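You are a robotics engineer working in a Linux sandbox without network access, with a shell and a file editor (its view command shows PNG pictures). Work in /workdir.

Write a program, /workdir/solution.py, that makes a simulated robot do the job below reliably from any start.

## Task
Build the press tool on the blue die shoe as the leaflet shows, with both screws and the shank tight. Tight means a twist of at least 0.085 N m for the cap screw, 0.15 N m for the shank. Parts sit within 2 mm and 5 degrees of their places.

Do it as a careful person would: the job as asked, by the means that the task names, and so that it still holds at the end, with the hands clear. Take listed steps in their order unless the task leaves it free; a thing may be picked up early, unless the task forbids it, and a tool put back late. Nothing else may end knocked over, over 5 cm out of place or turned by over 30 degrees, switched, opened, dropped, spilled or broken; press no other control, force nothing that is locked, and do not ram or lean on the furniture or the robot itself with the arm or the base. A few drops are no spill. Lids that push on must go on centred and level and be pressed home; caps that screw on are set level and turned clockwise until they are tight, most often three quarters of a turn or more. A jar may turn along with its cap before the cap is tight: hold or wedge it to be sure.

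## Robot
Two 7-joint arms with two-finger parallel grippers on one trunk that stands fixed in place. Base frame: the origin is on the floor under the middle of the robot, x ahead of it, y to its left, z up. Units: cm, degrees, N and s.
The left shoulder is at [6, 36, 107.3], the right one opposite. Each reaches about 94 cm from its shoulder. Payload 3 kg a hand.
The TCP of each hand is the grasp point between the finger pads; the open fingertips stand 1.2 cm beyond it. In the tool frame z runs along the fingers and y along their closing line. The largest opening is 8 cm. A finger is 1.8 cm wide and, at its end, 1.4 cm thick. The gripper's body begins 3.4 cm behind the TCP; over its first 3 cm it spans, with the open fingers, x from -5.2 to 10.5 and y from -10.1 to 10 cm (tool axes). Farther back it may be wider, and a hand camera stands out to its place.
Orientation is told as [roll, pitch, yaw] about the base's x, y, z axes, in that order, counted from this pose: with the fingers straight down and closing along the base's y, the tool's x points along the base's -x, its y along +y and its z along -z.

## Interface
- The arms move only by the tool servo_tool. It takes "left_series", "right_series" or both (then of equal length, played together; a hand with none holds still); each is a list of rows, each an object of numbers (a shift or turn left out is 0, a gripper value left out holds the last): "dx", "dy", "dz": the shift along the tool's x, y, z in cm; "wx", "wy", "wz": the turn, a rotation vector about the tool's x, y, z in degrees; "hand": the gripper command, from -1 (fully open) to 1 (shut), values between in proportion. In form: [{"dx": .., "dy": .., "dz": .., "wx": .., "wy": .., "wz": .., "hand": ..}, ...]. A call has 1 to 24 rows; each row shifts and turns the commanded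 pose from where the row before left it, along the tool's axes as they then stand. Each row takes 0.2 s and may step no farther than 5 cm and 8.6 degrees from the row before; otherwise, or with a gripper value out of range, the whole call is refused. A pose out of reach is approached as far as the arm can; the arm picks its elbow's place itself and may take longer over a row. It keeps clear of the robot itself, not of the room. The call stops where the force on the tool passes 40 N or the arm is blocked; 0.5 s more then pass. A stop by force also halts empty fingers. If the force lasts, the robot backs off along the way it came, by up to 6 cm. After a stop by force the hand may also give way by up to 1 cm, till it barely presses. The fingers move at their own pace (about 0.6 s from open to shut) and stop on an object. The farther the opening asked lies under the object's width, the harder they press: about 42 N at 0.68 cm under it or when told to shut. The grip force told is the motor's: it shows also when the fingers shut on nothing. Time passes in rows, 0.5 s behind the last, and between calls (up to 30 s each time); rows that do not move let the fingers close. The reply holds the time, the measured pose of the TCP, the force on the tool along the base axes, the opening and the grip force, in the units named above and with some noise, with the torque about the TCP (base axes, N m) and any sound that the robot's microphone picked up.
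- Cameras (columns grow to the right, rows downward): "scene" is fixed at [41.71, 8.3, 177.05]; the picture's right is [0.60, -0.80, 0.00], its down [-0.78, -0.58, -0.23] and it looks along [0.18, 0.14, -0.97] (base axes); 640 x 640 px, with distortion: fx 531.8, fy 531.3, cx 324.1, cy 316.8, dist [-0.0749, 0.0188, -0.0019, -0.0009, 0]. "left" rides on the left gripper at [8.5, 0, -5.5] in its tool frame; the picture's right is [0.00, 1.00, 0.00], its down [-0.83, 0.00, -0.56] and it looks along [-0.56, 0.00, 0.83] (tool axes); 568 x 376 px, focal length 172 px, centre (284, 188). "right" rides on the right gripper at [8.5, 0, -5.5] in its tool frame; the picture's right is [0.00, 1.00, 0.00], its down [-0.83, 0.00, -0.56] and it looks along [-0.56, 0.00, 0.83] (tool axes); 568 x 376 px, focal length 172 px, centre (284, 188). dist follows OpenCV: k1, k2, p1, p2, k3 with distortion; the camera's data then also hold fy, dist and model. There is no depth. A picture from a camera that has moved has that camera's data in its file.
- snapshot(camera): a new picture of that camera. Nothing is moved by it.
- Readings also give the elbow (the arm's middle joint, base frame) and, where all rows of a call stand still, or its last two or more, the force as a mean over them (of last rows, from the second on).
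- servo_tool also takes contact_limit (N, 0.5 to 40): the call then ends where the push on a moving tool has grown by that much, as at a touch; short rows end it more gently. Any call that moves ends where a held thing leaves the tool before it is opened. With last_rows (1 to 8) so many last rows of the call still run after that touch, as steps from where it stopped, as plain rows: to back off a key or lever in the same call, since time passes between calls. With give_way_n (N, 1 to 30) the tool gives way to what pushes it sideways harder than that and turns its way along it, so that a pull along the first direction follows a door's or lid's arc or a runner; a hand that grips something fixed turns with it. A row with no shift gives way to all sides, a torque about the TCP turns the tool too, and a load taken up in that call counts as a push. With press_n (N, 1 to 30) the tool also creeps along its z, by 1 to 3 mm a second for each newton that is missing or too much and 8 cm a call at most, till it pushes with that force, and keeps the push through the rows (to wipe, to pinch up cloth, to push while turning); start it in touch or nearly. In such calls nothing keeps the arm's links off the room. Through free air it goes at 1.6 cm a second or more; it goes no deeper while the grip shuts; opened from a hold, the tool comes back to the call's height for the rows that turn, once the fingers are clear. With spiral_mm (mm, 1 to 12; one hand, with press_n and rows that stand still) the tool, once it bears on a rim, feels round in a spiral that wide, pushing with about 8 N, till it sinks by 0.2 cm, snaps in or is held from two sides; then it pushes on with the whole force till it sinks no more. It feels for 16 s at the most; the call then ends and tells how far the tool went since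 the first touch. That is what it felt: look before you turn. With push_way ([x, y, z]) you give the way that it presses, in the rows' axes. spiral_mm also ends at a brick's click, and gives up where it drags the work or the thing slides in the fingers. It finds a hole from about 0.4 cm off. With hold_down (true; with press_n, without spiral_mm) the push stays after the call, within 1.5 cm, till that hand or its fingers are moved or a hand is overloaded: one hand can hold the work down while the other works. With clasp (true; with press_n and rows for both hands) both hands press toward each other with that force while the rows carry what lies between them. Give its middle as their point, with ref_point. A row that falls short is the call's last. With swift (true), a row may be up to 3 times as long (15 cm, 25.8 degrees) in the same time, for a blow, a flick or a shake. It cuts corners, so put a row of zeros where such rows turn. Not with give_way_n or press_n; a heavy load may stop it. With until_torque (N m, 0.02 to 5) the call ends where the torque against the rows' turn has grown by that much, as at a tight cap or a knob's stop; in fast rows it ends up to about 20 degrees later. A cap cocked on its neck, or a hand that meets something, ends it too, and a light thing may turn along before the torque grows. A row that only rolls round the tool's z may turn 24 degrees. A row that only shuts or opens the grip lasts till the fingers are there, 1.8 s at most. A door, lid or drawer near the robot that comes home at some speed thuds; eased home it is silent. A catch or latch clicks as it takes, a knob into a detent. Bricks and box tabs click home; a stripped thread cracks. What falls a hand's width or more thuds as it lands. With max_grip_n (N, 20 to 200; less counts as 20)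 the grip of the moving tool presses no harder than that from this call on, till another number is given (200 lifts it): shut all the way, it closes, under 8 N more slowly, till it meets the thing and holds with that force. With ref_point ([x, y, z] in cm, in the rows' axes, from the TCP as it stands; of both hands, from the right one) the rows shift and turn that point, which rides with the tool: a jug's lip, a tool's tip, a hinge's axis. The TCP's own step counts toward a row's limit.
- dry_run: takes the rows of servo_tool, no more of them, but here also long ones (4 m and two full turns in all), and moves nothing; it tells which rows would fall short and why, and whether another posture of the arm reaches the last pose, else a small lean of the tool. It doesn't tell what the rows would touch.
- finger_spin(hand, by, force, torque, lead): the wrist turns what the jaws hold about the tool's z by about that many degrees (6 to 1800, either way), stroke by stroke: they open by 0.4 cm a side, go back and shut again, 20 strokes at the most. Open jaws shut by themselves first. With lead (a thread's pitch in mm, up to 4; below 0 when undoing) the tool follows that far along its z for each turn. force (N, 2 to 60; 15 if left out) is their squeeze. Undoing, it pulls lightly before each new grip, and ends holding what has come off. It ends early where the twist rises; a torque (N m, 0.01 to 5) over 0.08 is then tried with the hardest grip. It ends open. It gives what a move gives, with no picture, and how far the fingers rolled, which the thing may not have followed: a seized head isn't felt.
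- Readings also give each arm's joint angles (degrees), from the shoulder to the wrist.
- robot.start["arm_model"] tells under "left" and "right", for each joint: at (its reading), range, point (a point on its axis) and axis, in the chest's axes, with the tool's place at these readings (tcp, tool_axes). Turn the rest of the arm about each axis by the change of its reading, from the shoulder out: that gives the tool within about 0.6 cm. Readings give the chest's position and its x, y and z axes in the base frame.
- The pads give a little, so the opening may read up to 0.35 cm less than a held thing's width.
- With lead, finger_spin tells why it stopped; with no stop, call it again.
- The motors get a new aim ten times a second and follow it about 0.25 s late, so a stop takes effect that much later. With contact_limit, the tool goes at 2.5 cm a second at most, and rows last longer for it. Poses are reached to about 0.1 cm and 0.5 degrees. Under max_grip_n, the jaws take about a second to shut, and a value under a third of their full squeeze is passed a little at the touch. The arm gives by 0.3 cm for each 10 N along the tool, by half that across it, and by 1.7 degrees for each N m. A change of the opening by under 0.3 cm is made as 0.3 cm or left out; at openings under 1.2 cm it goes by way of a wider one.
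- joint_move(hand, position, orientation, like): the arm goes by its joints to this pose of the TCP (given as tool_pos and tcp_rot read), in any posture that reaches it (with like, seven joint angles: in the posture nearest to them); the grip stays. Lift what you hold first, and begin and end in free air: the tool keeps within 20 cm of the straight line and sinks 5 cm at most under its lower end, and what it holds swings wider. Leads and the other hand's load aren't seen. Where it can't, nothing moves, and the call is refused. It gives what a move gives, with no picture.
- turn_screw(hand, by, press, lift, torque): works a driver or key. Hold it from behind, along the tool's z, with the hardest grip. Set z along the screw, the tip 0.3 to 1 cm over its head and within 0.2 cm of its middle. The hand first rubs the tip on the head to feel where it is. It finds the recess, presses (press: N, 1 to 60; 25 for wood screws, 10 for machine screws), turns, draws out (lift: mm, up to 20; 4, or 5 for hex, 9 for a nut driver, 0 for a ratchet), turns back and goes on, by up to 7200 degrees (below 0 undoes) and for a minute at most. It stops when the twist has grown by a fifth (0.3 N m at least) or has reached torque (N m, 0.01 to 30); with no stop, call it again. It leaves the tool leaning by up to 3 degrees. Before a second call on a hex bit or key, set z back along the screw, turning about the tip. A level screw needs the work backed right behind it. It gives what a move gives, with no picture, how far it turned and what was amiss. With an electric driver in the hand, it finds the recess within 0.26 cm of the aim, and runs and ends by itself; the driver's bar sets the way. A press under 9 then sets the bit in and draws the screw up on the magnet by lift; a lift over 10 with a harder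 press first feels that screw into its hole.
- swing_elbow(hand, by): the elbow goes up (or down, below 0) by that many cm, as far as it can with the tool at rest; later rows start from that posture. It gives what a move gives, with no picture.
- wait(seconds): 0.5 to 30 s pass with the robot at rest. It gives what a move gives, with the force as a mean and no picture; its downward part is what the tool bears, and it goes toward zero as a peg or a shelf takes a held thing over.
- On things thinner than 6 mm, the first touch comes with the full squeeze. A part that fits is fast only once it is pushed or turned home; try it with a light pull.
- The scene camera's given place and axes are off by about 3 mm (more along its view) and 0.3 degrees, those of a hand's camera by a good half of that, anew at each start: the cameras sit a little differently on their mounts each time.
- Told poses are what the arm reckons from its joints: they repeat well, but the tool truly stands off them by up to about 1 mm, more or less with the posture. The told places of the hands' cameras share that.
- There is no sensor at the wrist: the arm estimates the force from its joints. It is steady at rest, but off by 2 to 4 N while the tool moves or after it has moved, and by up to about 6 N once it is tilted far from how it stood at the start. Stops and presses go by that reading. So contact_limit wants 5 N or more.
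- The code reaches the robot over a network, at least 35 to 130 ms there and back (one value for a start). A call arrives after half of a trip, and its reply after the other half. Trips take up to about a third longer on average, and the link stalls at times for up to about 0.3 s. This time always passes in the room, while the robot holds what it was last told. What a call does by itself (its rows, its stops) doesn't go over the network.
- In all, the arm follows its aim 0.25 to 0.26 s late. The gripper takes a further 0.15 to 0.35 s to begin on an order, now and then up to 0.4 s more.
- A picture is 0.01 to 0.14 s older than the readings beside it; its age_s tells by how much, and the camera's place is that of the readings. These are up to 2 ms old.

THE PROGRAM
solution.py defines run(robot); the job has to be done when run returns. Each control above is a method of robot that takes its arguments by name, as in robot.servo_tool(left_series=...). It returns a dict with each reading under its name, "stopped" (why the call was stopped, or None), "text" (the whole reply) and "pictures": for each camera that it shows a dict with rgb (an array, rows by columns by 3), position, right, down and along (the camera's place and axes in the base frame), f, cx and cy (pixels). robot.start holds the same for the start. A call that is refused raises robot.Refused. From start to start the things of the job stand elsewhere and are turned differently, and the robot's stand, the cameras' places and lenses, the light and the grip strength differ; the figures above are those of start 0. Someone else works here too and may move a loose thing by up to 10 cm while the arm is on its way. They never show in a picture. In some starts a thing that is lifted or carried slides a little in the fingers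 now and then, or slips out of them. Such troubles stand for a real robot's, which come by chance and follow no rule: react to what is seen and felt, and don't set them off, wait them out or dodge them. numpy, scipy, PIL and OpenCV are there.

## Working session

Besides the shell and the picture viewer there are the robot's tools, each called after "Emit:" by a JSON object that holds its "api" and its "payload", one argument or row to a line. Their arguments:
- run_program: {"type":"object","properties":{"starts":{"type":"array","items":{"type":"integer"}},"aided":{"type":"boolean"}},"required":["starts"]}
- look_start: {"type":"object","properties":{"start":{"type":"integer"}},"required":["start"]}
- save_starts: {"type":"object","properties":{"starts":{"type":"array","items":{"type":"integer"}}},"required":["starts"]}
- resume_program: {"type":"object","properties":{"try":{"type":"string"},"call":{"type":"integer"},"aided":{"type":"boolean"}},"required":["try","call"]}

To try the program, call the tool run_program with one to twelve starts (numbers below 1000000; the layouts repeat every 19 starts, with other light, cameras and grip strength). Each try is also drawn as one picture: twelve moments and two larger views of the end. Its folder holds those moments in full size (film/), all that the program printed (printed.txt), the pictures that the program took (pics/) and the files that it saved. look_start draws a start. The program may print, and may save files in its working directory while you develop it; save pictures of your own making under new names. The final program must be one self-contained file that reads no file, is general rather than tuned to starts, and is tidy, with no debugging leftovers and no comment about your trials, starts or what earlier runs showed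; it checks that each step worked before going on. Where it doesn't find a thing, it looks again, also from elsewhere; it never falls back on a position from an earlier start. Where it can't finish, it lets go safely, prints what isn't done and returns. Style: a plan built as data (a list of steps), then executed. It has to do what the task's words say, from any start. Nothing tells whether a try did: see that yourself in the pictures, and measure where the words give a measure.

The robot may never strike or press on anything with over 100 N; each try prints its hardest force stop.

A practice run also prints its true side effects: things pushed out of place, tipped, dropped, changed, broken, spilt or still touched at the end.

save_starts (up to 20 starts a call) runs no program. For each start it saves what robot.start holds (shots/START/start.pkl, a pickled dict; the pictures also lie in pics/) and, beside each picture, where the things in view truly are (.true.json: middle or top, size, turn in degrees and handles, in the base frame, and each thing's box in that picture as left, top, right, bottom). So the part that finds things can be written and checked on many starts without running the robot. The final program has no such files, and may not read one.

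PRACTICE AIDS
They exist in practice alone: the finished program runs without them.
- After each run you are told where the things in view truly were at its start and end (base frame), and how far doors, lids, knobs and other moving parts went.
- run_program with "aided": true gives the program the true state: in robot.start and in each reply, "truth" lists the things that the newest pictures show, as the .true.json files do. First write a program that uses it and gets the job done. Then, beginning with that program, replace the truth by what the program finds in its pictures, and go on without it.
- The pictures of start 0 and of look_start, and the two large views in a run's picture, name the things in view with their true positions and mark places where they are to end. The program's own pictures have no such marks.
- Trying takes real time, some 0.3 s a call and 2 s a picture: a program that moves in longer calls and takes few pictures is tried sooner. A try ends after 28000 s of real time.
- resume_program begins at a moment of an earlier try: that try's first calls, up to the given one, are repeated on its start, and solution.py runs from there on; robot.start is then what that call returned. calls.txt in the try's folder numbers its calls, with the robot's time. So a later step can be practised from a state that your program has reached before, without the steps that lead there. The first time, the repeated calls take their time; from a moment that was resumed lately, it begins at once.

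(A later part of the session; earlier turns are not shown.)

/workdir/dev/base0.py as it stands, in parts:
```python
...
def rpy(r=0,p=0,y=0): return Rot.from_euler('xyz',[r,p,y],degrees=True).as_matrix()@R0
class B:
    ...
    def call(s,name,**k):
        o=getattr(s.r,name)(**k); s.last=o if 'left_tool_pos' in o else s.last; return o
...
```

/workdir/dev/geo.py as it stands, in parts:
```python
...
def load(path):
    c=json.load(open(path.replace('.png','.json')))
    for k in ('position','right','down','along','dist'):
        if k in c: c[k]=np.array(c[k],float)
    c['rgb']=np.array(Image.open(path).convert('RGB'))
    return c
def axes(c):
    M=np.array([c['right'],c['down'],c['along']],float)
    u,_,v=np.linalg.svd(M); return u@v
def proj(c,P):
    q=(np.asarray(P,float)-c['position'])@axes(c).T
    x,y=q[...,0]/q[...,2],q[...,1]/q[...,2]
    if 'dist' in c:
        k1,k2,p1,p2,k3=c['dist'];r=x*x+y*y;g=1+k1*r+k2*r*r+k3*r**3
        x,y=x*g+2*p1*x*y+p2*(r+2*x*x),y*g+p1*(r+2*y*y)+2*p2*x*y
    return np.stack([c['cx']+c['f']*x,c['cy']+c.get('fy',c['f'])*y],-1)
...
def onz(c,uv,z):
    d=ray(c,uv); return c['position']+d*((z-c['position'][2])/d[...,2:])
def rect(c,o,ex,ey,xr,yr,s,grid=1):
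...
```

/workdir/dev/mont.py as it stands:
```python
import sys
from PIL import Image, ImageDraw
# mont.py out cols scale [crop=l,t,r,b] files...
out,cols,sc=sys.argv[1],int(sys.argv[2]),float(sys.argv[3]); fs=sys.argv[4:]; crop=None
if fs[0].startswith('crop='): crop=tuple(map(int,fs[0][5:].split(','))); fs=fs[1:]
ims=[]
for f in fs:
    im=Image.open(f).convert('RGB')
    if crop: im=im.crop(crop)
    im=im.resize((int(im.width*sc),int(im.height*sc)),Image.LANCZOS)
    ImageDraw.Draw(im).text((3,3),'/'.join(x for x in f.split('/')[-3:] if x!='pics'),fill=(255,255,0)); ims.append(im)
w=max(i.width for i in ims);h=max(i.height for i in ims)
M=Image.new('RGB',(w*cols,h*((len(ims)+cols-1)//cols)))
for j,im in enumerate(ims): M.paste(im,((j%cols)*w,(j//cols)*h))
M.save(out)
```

View /tmp/m.png

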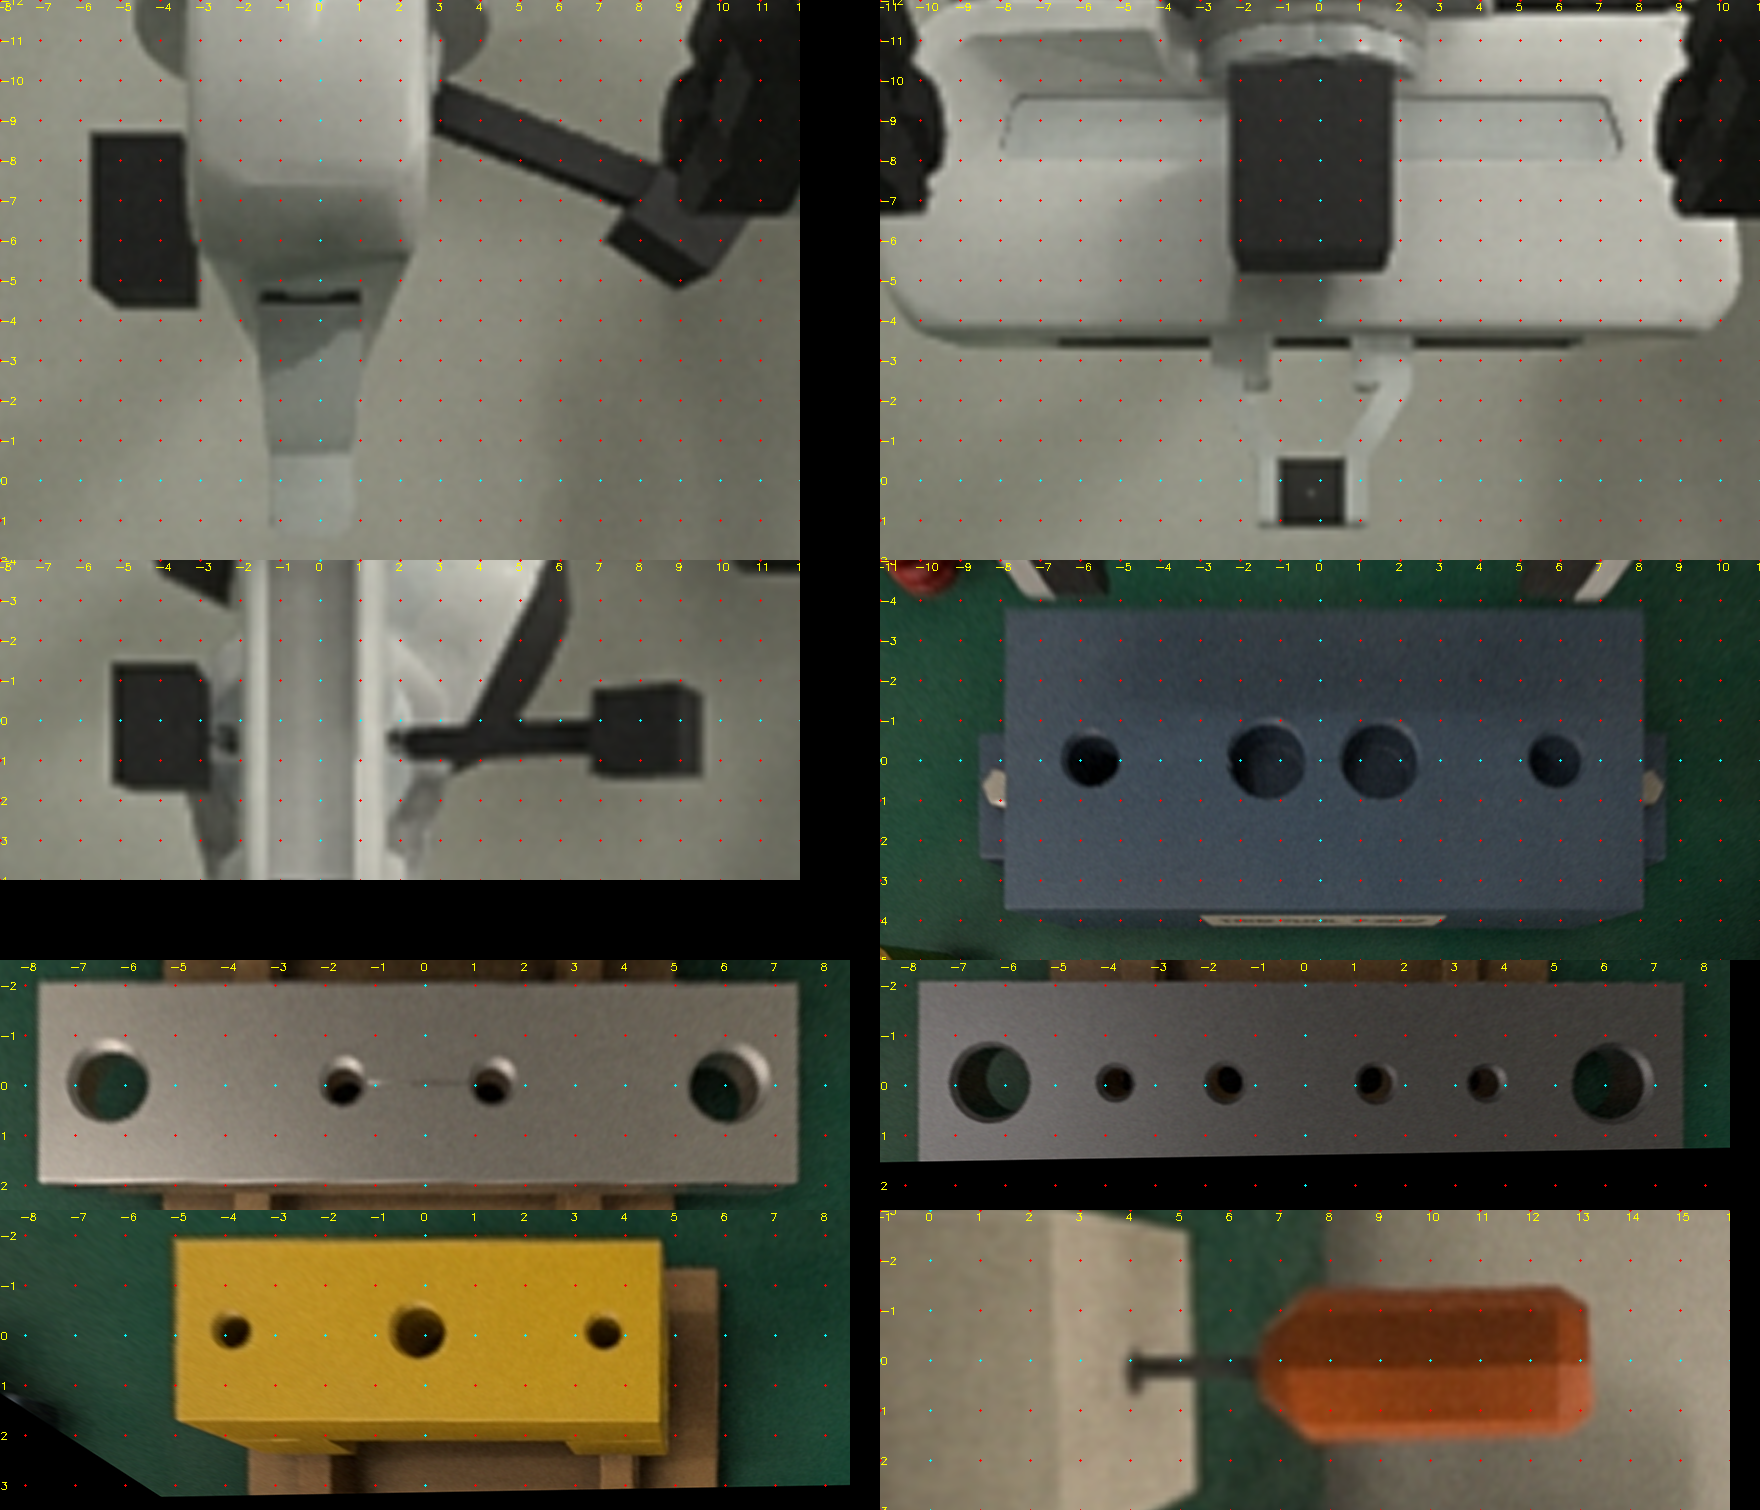

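```bash
cd /workdir
python3 - <<'E'
import sys; sys.path.insert(0,'/workdir/dev')
from geo import *
S={}
for i in range(19):
    T={}
    best=None
    for cn in ('scene','left','right'):
        c=load(f'shots/{i}/pics/000_{cn}.png')
        hsv=cv2.cvtColor(cv2.GaussianBlur(c['rgb'].astype(np.float32)/255,(0,0),0.8),cv2.COLOR_RGB2HSV)
        for t in json.load(open(f'shots/{i}/pics/000_{cn}.true.json'))['things']:
            T[(t['name'],*t['centre'][:2])]=t
            a=np.radians(t['yaw']); off={'die bush':(0.7,0),'die spring':(0.95,0),'stripper plate':(3.5,0),'punch plate':(0,0),'clamp bridge':(2,0),'white tool block':(3,-3.5)}.get(t['name'])
            if off and cn!='scene':
                p=np.array(t['centre'])+[off[0]*np.cos(a)-off[1]*np.sin(a),off[0]*np.sin(a)+off[1]*np.cos(a),t['size'][2]/2]
                u,v=proj(c,p).astype(int)
                if 0<=u<568 and 0<=v<232: S.setdefault(t['name'],[]).append(hsv[v,u])
        im=rect(c,[0,0,76.4],[1,0,0],[0,1,0],(45,90),(-25,30),5,0)
        h=cv2.cvtColor(im.astype(np.float32)/255,cv2.COLOR_RGB2HSV)
        m=((h[...,0]>195)&(h[...,0]<240)&(h[...,1]>.2)).astype(np.uint8)
        for k in cv2.findContours(cv2.morphologyEx(m,cv2.MORPH_OPEN,np.ones((3,3))),0,1)[0]:
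            (x,y),(w,hh),an=cv2.minAreaRect(k)
            if w<hh: w,hh,an=hh,w,an+90
            e=abs(w/5-21.5)+abs(hh/5-8.5)
            if best is None or e<best[0]: best=(e,45+x/5,-25+y/5,an-180,np.median(h[m>0],0))
        if cn!='scene':
            g=hsv[:232].reshape(-1,3); g=g[(g[:,0]>110)&(g[:,0]<185)&(g[:,1]>.3)]; S.setdefault('green',[]).append(np.median(g,0))
    S.setdefault('shoe',[]).append(best[4])
    d=lambda p:'%.0f/%.0f'%(np.hypot(p[0]-6,p[1]-36),np.hypot(p[0]-6,p[1]+36))
    print(i,np.round(best[:4],1),d(best[1:3]),' '.join(k[0].split()[-1][:3]+':'+d(k[1:]) for k in sorted(T) if k[0] in('die bush','die spring','stripper plate','clamp bridge','shank','hex driver')))
for k,v in S.items():
    v=np.array(v); v[:,0]=(v[:,0]+30)%360-30
    print(k,len(v),np.round(np.percentile(v,[0,10,50,90,100],axis=0).T,2).tolist())
E
```

```text
0 [  1.2  65.3   9.4 -90. ] 65/75 bri:80/65 bus:52/66 bus:57/78 spr:70/88 spr:80/91 sha:50/83 pla:70/52
1 [  1.2  60.7  -1.4 -90. ] 66/65 bri:89/57 bus:54/56 bus:56/95 spr:53/64 spr:76/98 dri:82/66 sha:58/76 pla:82/43
2 [  0.8  71.  -13.1 -89.3] 81/69 bri:98/68 bus:72/64 bus:78/95 spr:97/80 spr:89/84 sha:73/80 pla:90/53
3 [  1.4  60.7   1.1 -90. ] 65/66 bri:79/58 bus:60/102 bus:68/88 spr:78/74 spr:73/80 sha:46/69 pla:75/44
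4 [  1.2  65.3 -11.4 -90. ] 76/64 bri:93/64 bus:70/52 bus:72/95 spr:62/51 spr:66/81 dri:107/68 sha:57/68 pla:86/50
5 [  1.4  70.5   8.7 -90. ] 70/78 bri:88/70 bus:63/63 bus:63/69 spr:69/89 spr:85/96 sha:58/75 pla:74/60
6 [  0.6  60.9 -11.  -88.6] 72/60 bri:92/56 bus:75/72 bus:84/70 spr:59/64 spr:62/86 sha:52/66 pla:81/42
7 [  1.   60.7   2.4 -90. ] 64/67 bri:81/57 bus:54/66 bus:60/61 spr:58/55 spr:70/77 dri:98/78 sha:45/70 pla:69/46
8 [  1.   61.9   2.  -90. ] 65/68 bri:89/60 bus:56/78 bus:59/90 spr:37/76 spr:46/86 dri:84/73 sha:50/61 pla:77/47
9 [  1.2  65.2 -10.6 -90. ] 75/64 bri:98/61 bus:66/57 bus:79/77 spr:55/86 spr:65/68 sha:58/61 pla:91/47
10 [  1.2  71.   -7.6 -90. ] 78/71 bri:95/70 bus:71/77 bus:96/84 spr:66/66 spr:79/86 sha:64/82 pla:84/56
11 [  1.2  65.6   2.2 -90. ] 69/71 bri:83/62 bus:52/71 bus:80/76 spr:51/62 spr:44/81 dri:95/76 sha:66/90 pla:72/49
12 [  0.8  70.4   6.8 -90. ] 71/77 bri:84/71 bus:55/68 bus:85/83 spr:61/82 spr:79/87 sha:61/89 pla:73/57
13 [  1.2  76.2  -3.4 -90. ] 81/77 bri:102/74 bus:72/74 bus:86/102 spr:80/66 spr:77/106 sha:76/92 pla:90/60
14 [  1.2  76.    6.6 -90. ] 76/82 bri:89/76 bus:71/73 bus:88/88 spr:73/69 spr:85/103 dri:102/86 sha:68/92 pla:84/63
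15 [  0.8  55.9  -6.1 -90. ] 65/58 bri:85/56 bus:74/78 bus:81/78 spr:64/68 spr:74/86 sha:50/63 pla:78/42
16 [  1.2  70.7   1.4 -90. ] 73/75 bri:89/72 bus:57/69 bus:80/87 spr:69/95 spr:80/91 sha:60/79 pla:80/57
17 [  1.2  55.3   8.5 -89.2] 56/66 bri:76/58 bus:63/76 bus:69/76 spr:41/67 spr:67/70 dri:89/69 sha:50/81 pla:64/46
18 [  0.8  72.   -7.6 -90. ] 79/72 bri:97/68 bus:73/93 bus:80/84 spr:82/79 spr:89/81 dri:101/78 sha:58/72 pla:89/54
die bush 61 [[37.83, 40.12, 44.09, 54.36, 110.81], [0.32, 0.46, 0.59, 0.67, 0.77], [0.26, 0.37, 0.51, 0.74, 0.82]]
clamp bridge 30 [[43.26, 44.53, 45.6, 48.55, 50.19], [0.72, 0.77, 0.83, 0.86, 0.9], [0.53, 0.58, 0.68, 0.85, 0.89]]
white tool block 21 [[34.32, 37.11, 48.67, 79.24, 137.16], [0.05, 0.06, 0.12, 0.18, 0.21], [0.51, 0.62, 0.73, 0.87, 0.98]]
green 38 [[151.08, 154.5, 158.42, 164.21, 166.25], [0.49, 0.51, 0.53, 0.58, 0.61], [0.22, 0.26, 0.31, 0.41, 0.44]]
stripper plate 23 [[36.81, 39.81, 55.73, 141.86, 190.59], [0.03, 0.05, 0.09, 0.13, 0.18], [0.35, 0.37, 0.42, 0.55, 0.58]]
punch plate 29 [[27.57, 37.36, 122.45, 211.73, 225.44], [0.01, 0.02, 0.05, 0.11, 0.18], [0.2, 0.22, 0.26, 0.34, 0.37]]
shoe 19 [[206.0, 206.22, 209.27, 211.73, 212.31], [0.25, 0.27, 0.33, 0.37, 0.4], [0.26, 0.31, 0.35, 0.46, 0.56]]
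die spring 52 [[1.32, 3.6, 6.15, 24.14, 115.43], [0.11, 0.31, 0.61, 0.71, 0.76], [0.22, 0.34, 0.48, 0.6, 0.78]]
```

```bash
cd /workdir; mkdir -p src; cat > src/a_head.py <<'E'
"""Builds the press tool on the blue die shoe. Lengths are in cm, angles in degrees."""
from dataclasses import dataclass, field, replace

import cv2
import numpy as np
from scipy.optimize import least_squares
from scipy.spatial.transform import Rotation

UP = np.array([0.0, 0.0, 1.0])
FINGERS_DOWN = np.diag([-1.0, 1.0, -1.0])
TABLE = 74.0


class Trouble(Exception):
    """A step did not go as it should."""


def unit(v):
    v = np.asarray(v, float)
    return v / np.maximum(np.linalg.norm(v, axis=-1, keepdims=True), 1e-9)


def wrap(angle, period=360.0):
    return (angle + period / 2) % period - period / 2


def turn(vector):
    return cv2.Rodrigues(np.radians(np.asarray(vector, float)))[0]


def turn_of(matrix):
    return Rotation.from_matrix(matrix).as_rotvec(degrees=True)


def heading(yaw):
    return np.array([np.cos(np.radians(yaw)), np.sin(np.radians(yaw)), 0.0])


def bearing(v):
    return float(np.degrees(np.arctan2(v[1], v[0])))


def tool_axes(yaw, lean=0.0):
    """Fingers down, turned by yaw; a lean over 0 tips the hand toward its camera's side."""
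    return turn([0, 0, yaw]) @ turn([0, -lean, 0]) @ FINGERS_DOWN

E
cat > dev/edge.py <<'E'
import sys; sys.path.insert(0,'/workdir/dev'); sys.path.insert(0,'/workdir/src')
from geo import *
from a_head import *
class View:
    def __init__(s,c):
        s.c=c; s.img=c['rgb'].astype(np.float32); s.p0=c['position']; s.A0=axes(c); s.mount(np.zeros(7))
    def mount(s,m):
        s.p=s.p0+s.A0.T@m[:3]; s.A=turn(m[3:6])@s.A0; s.f=s.c['f']*(1+m[6]/100)
    def proj(s,P):
        q=(P-s.p)@s.A.T
        return q[...,:2]/np.maximum(q[...,2:],.1)*s.f+[s.c['cx']-.5,s.c['cy']-.5]
def circle(c,r,n=24):
    a=np.arange(n)*2*np.pi/n; d=np.c_[np.cos(a),np.sin(a),0*a]
    return np.array(c)+r*d, np.c_[-d[:,1],d[:,0],0*a]
def rectangle(l,w,z,step=.3):
    C=np.array([[-l,-w,2*z],[l,-w,2*z],[l,w,2*z],[-l,w,2*z]])/2;P=[];T=[]
    for a,b in zip(C,np.roll(C,-1,0)):
        t=np.linspace(.05,.95,30)[:,None]; P.append(a+(b-a)*t); T.append(np.tile(unit(b-a),(len(t),1)))
    return np.vstack(P),np.vstack(T)
def join(*m): return np.vstack([a[0] for a in m]),np.vstack([a[1] for a in m])
def measure(v,P,T,reach):
    u=v.proj(P); t=unit(v.proj(P+.01*T)-u); n=np.c_[-t[:,1],t[:,0]]
    s=np.arange(-reach-1.5,reach+1.51,.5)
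    g=(u[:,None]+s[None,:,None]*n[:,None]).astype(np.float32); t=t.astype(np.float32)
    prof=sum(cv2.remap(v.img,g+k*t[:,None],None,cv2.INTER_CUBIC) for k in(-1,0,1))/3
    d=np.linalg.norm(prof[:,3:]-prof[:,:-3],axis=2); sm=(s[3:]+s[:-3])/2
    k=1+np.argmax((d*np.exp(-.5*(sm/reach)**2))[:,1:-1]*((d[:,1:-1]>=d[:,2:])&(d[:,1:-1]>=d[:,:-2])),1); i=np.arange(len(u))
    a,b,c=d[i,k-1],d[i,k],d[i,k+1]
    off=sm[k]+.25*(a-c)/np.minimum(a-2*b+c,-1e-3)
    ok=(b>=a)&(b>=c)&(u[:,0]>4)&(u[:,0]<563)&(u[:,1]>4)&(u[:,1]<231)&(b>5)
    return u+off[:,None]*n*ok[:,None],n,ok*np.minimum(b/25,1)
E
cat > /tmp/t.py <<'E'
import sys; sys.path.insert(0,'/workdir/dev')
from edge import *
np.set_printoptions(precision=3,suppress=True,linewidth=150)
for fs in ([f'runs/004_start0/pics/0{n}_left.png' for n in (20,22,25,27,29)],[f'runs/002_start0/pics/0{n}_right.png' for n in (32,34,36)]+['runs/004_start0/pics/067_right.png','runs/004_start0/pics/063_right.png']):
    V=[View(load(f)) for f in fs]
    def model(x):
        L,W,a,b,ra,rb=x[11:17]
        P,T=join(rectangle(L,W,0),*[circle([s*p,0,0],r) for p,r in((a,ra),(b,rb)) for s in(1,-1)])
        R=turn([0,0,x[10]]); return P@R.T+x[7:10],T@R.T
    x0=np.r_[np.zeros(7),66,7.1,76.4,-90,17,8,6.2,1.5,.75,1.05]; sd=np.r_[[.2]*3,[.2]*3,.2,9,9,.001,9,[1]*6]
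    x=x0.copy()
    for reach in (5,3,2,1.5):
        M=[]
        for v in V: v.mount(x[:7]); M.append(measure(v,*model(x),reach))
        def res(x):
            P=model(x)[0];o=[]
            for v,(q,n,w) in zip(V,M): v.mount(x[:7]); o.append(((v.proj(P)-q)*n).sum(1)*w)
            return np.r_[np.concatenate(o),.3*(x-x0)/sd]
        x=least_squares(res,x,loss='cauchy',f_scale=reach/5).x
    print(x, np.median(abs(res(x))))
    for v,(q,n,w) in zip(V,M):
        P=model(x)[0]
        r=least_squares(lambda d:((v.proj(P+d)-q)*n).sum(1)*w,np.zeros(3),loss='cauchy',f_scale=.3)
        print('  ',r.x,np.median(abs(r.fun)),w.mean())
c=load('runs/004_start0/pics/062_left.png'); print(onz(c,[[262,137],[420,137]],74))
E
python3 /tmp/t.py
```

```text
[ -0.114   0.049  -1.078  -0.016   0.127  -0.077   2.291  66.062   6.978  76.4   -90.028  17.871   8.415   6.5     1.572   0.737   1.063] 0.17512824175801955
   [-0.033 -0.038  0.076] 0.1352295132166072 0.8963974
   [0.004 0.01  0.009] 0.1449095431277983 0.99725354
   [-0.022  0.002  0.002] 0.1570117315939753 0.9027778
   [ 0.004 -0.014 -0.012] 0.13641986141003343 0.912037
   [-0.02   0.014 -0.032] 0.1302490139294785 0.99005735
[  0.005  -0.035  -0.025   0.128  -0.172   0.149   0.184  65.984   7.144  76.4   -89.851  17.053   7.966   6.175   1.494   0.675   0.998] 0.2060122210386731
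   [ 0.     0.005 -0.016] 0.1908536023338479 0.9968918
   [-0.    -0.008  0.007] 0.1577183972541259 0.84192324
   [ 0.008  0.017 -0.033] 0.1956564384184047 0.9978847
   [-0.032 -0.035  0.073] 0.1682580182647509 0.9989319
   [-0.066 -0.04   0.071] 0.11630517422570748 0.9928107
[[ 45.919 -52.622  74.   ]
 [113.992 -52.429  74.   ]]
```

```bash
cd /workdir; cat dev/base0.py > solution.py; cat >> solution.py <<'E'
class C(B):
    def __init__(s,robot):
        B.__init__(s,robot); s.cmd={h:B.pose(s,h) for h in ('left','right')}; s.log=[]
    def pose(s,h): return s.cmd[h]
    def go(s,h,p,R,step=4,hand=None,rest=0,tag='',**k):
        rows=s.rows(h,p,R,step,hand=hand)+[{}]*rest
        for i in range(0,len(rows),24):
            o=s.call('servo_tool',**{h+'_series':rows[i:i+24]},**k)
            if o['stopped']: print('STOP',o['stopped']);break
        s.cmd[h]=(np.array(p,float),R)
        q,Q=B.pose(s,h)
        print(tag,h,np.round(p,1),'err',np.round(q-p,2),np.round(Rot.from_matrix(Q@R.T).as_rotvec(degrees=True),1),'F',o[h+'_contact_force'],'elbow',o[h+'_elbow'])
        if np.linalg.norm(q-p)>.5: s.cmd[h]=(q,Q); print([l for l in o['text'].split('\n') if l.split(':')[0] not in s.r.start])
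    def snap(s,c,tag=''):
        p=B.snap(s,c); s.log.append((tag,c,p,{k:v for k,v in s.last.items() if k not in('pictures','text')}))
def shoe(c):
    xs=np.arange(45,90,.2);ys=np.arange(-28,28,.2)
    P=np.stack(np.broadcast_arrays(xs[None],ys[:,None],76.4),-1)
    q=(P-c['position'])@np.array([c['right'],c['down'],c['along']]).T
    uv=(q[...,:2]/q[...,2:]*c['f']+[283.5,187.5]).astype(np.float32)
    h=cv2.cvtColor(cv2.remap(c['rgb'],uv,None,1).astype(np.float32)/255,cv2.COLOR_RGB2HSV)
    m=((h[...,0]>190)&(h[...,0]<240)&(h[...,1]>.15)).astype(np.float32)
    m=cv2.GaussianBlur(cv2.blur(m,(40,85)),(0,0),8); y,x=np.unravel_index(m.argmax(),m.shape)
    return np.array([xs[x]+.5,ys[y],76.4])
def run(robot):
    b=C(robot)
    b.go('left',[54,26,103],rpy());b.go('right',[54,-22,103],rpy())
    b.snap('left','survey');b.snap('right','survey');S=shoe(b.log[-1][2]);b.snap('scene','survey');print(S)
    b.go('left',[72,26,103],rpy());b.go('right',[72,-22,103],rpy())
    b.snap('left','survey');b.snap('right','survey')
    b.go('right',[42,-32,103],rpy())
    for h,sg in (('left',-1),('right',1)):
        sh=np.array([6,-36*sg,0]); 
        def lim(p):
            d=(p-sh)*[1,1,0]; n=np.linalg.norm(d); return p-d/n*max(0,n-78)
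        for yaw,z,hand,off in ((0,18,-1,0),(-30,11,0,0),(30,12,.6,3),(90,12,-.5,3),(150,11,-1,0),(90,7,0.3,0),(0,5,-1,2)):
            R=rpy(0,0,sg*yaw)
            b.go(h,lim(S+[0,0,z]-off*R[:,0]),R,hand=hand,rest=2,tag='long'); b.snap(h,'cal')
        p=lim(S+[0,0,10])
        for i in range(3):
            b.go(h,p+[-6,3*i-3,3],rpy(0,0,sg*20),tag='long0')
            b.go(h,p,rpy(),tag='long0')
            b.go(h,p,rpy(),rest=4,tag='rest')
            b.go(h,p-[0,0,1],rpy(),step=.25,tag='slow')
            b.go(h,p-[0,0,1.5],rpy(),step=.1,tag='slower')
            b.go(h,p-[0,0,2],rpy(),step=.1,tag='slower',contact_limit=8)
        b.go(h,lim(S+[0,0,10]),rpy(0,-25,0),tag='tilt',rest=2);b.snap(h,'cal')
        b.go(h,[42,-sg*36,103],rpy())
    pickle.dump(b.log,open('log.pkl','wb'))
E
python3 - <<'E'
import sys; sys.path.insert(0,'/workdir/dev')
from geo import *
c=load('/workdir/shots/0/pics/000_right.png'); print(onz(c,[[178,20],[203,110]],0))
E
```

```text
[[ 12.28824038 -54.51945255   0.        ]
 [ 52.01295423 -53.11863009   0.        ]]
```

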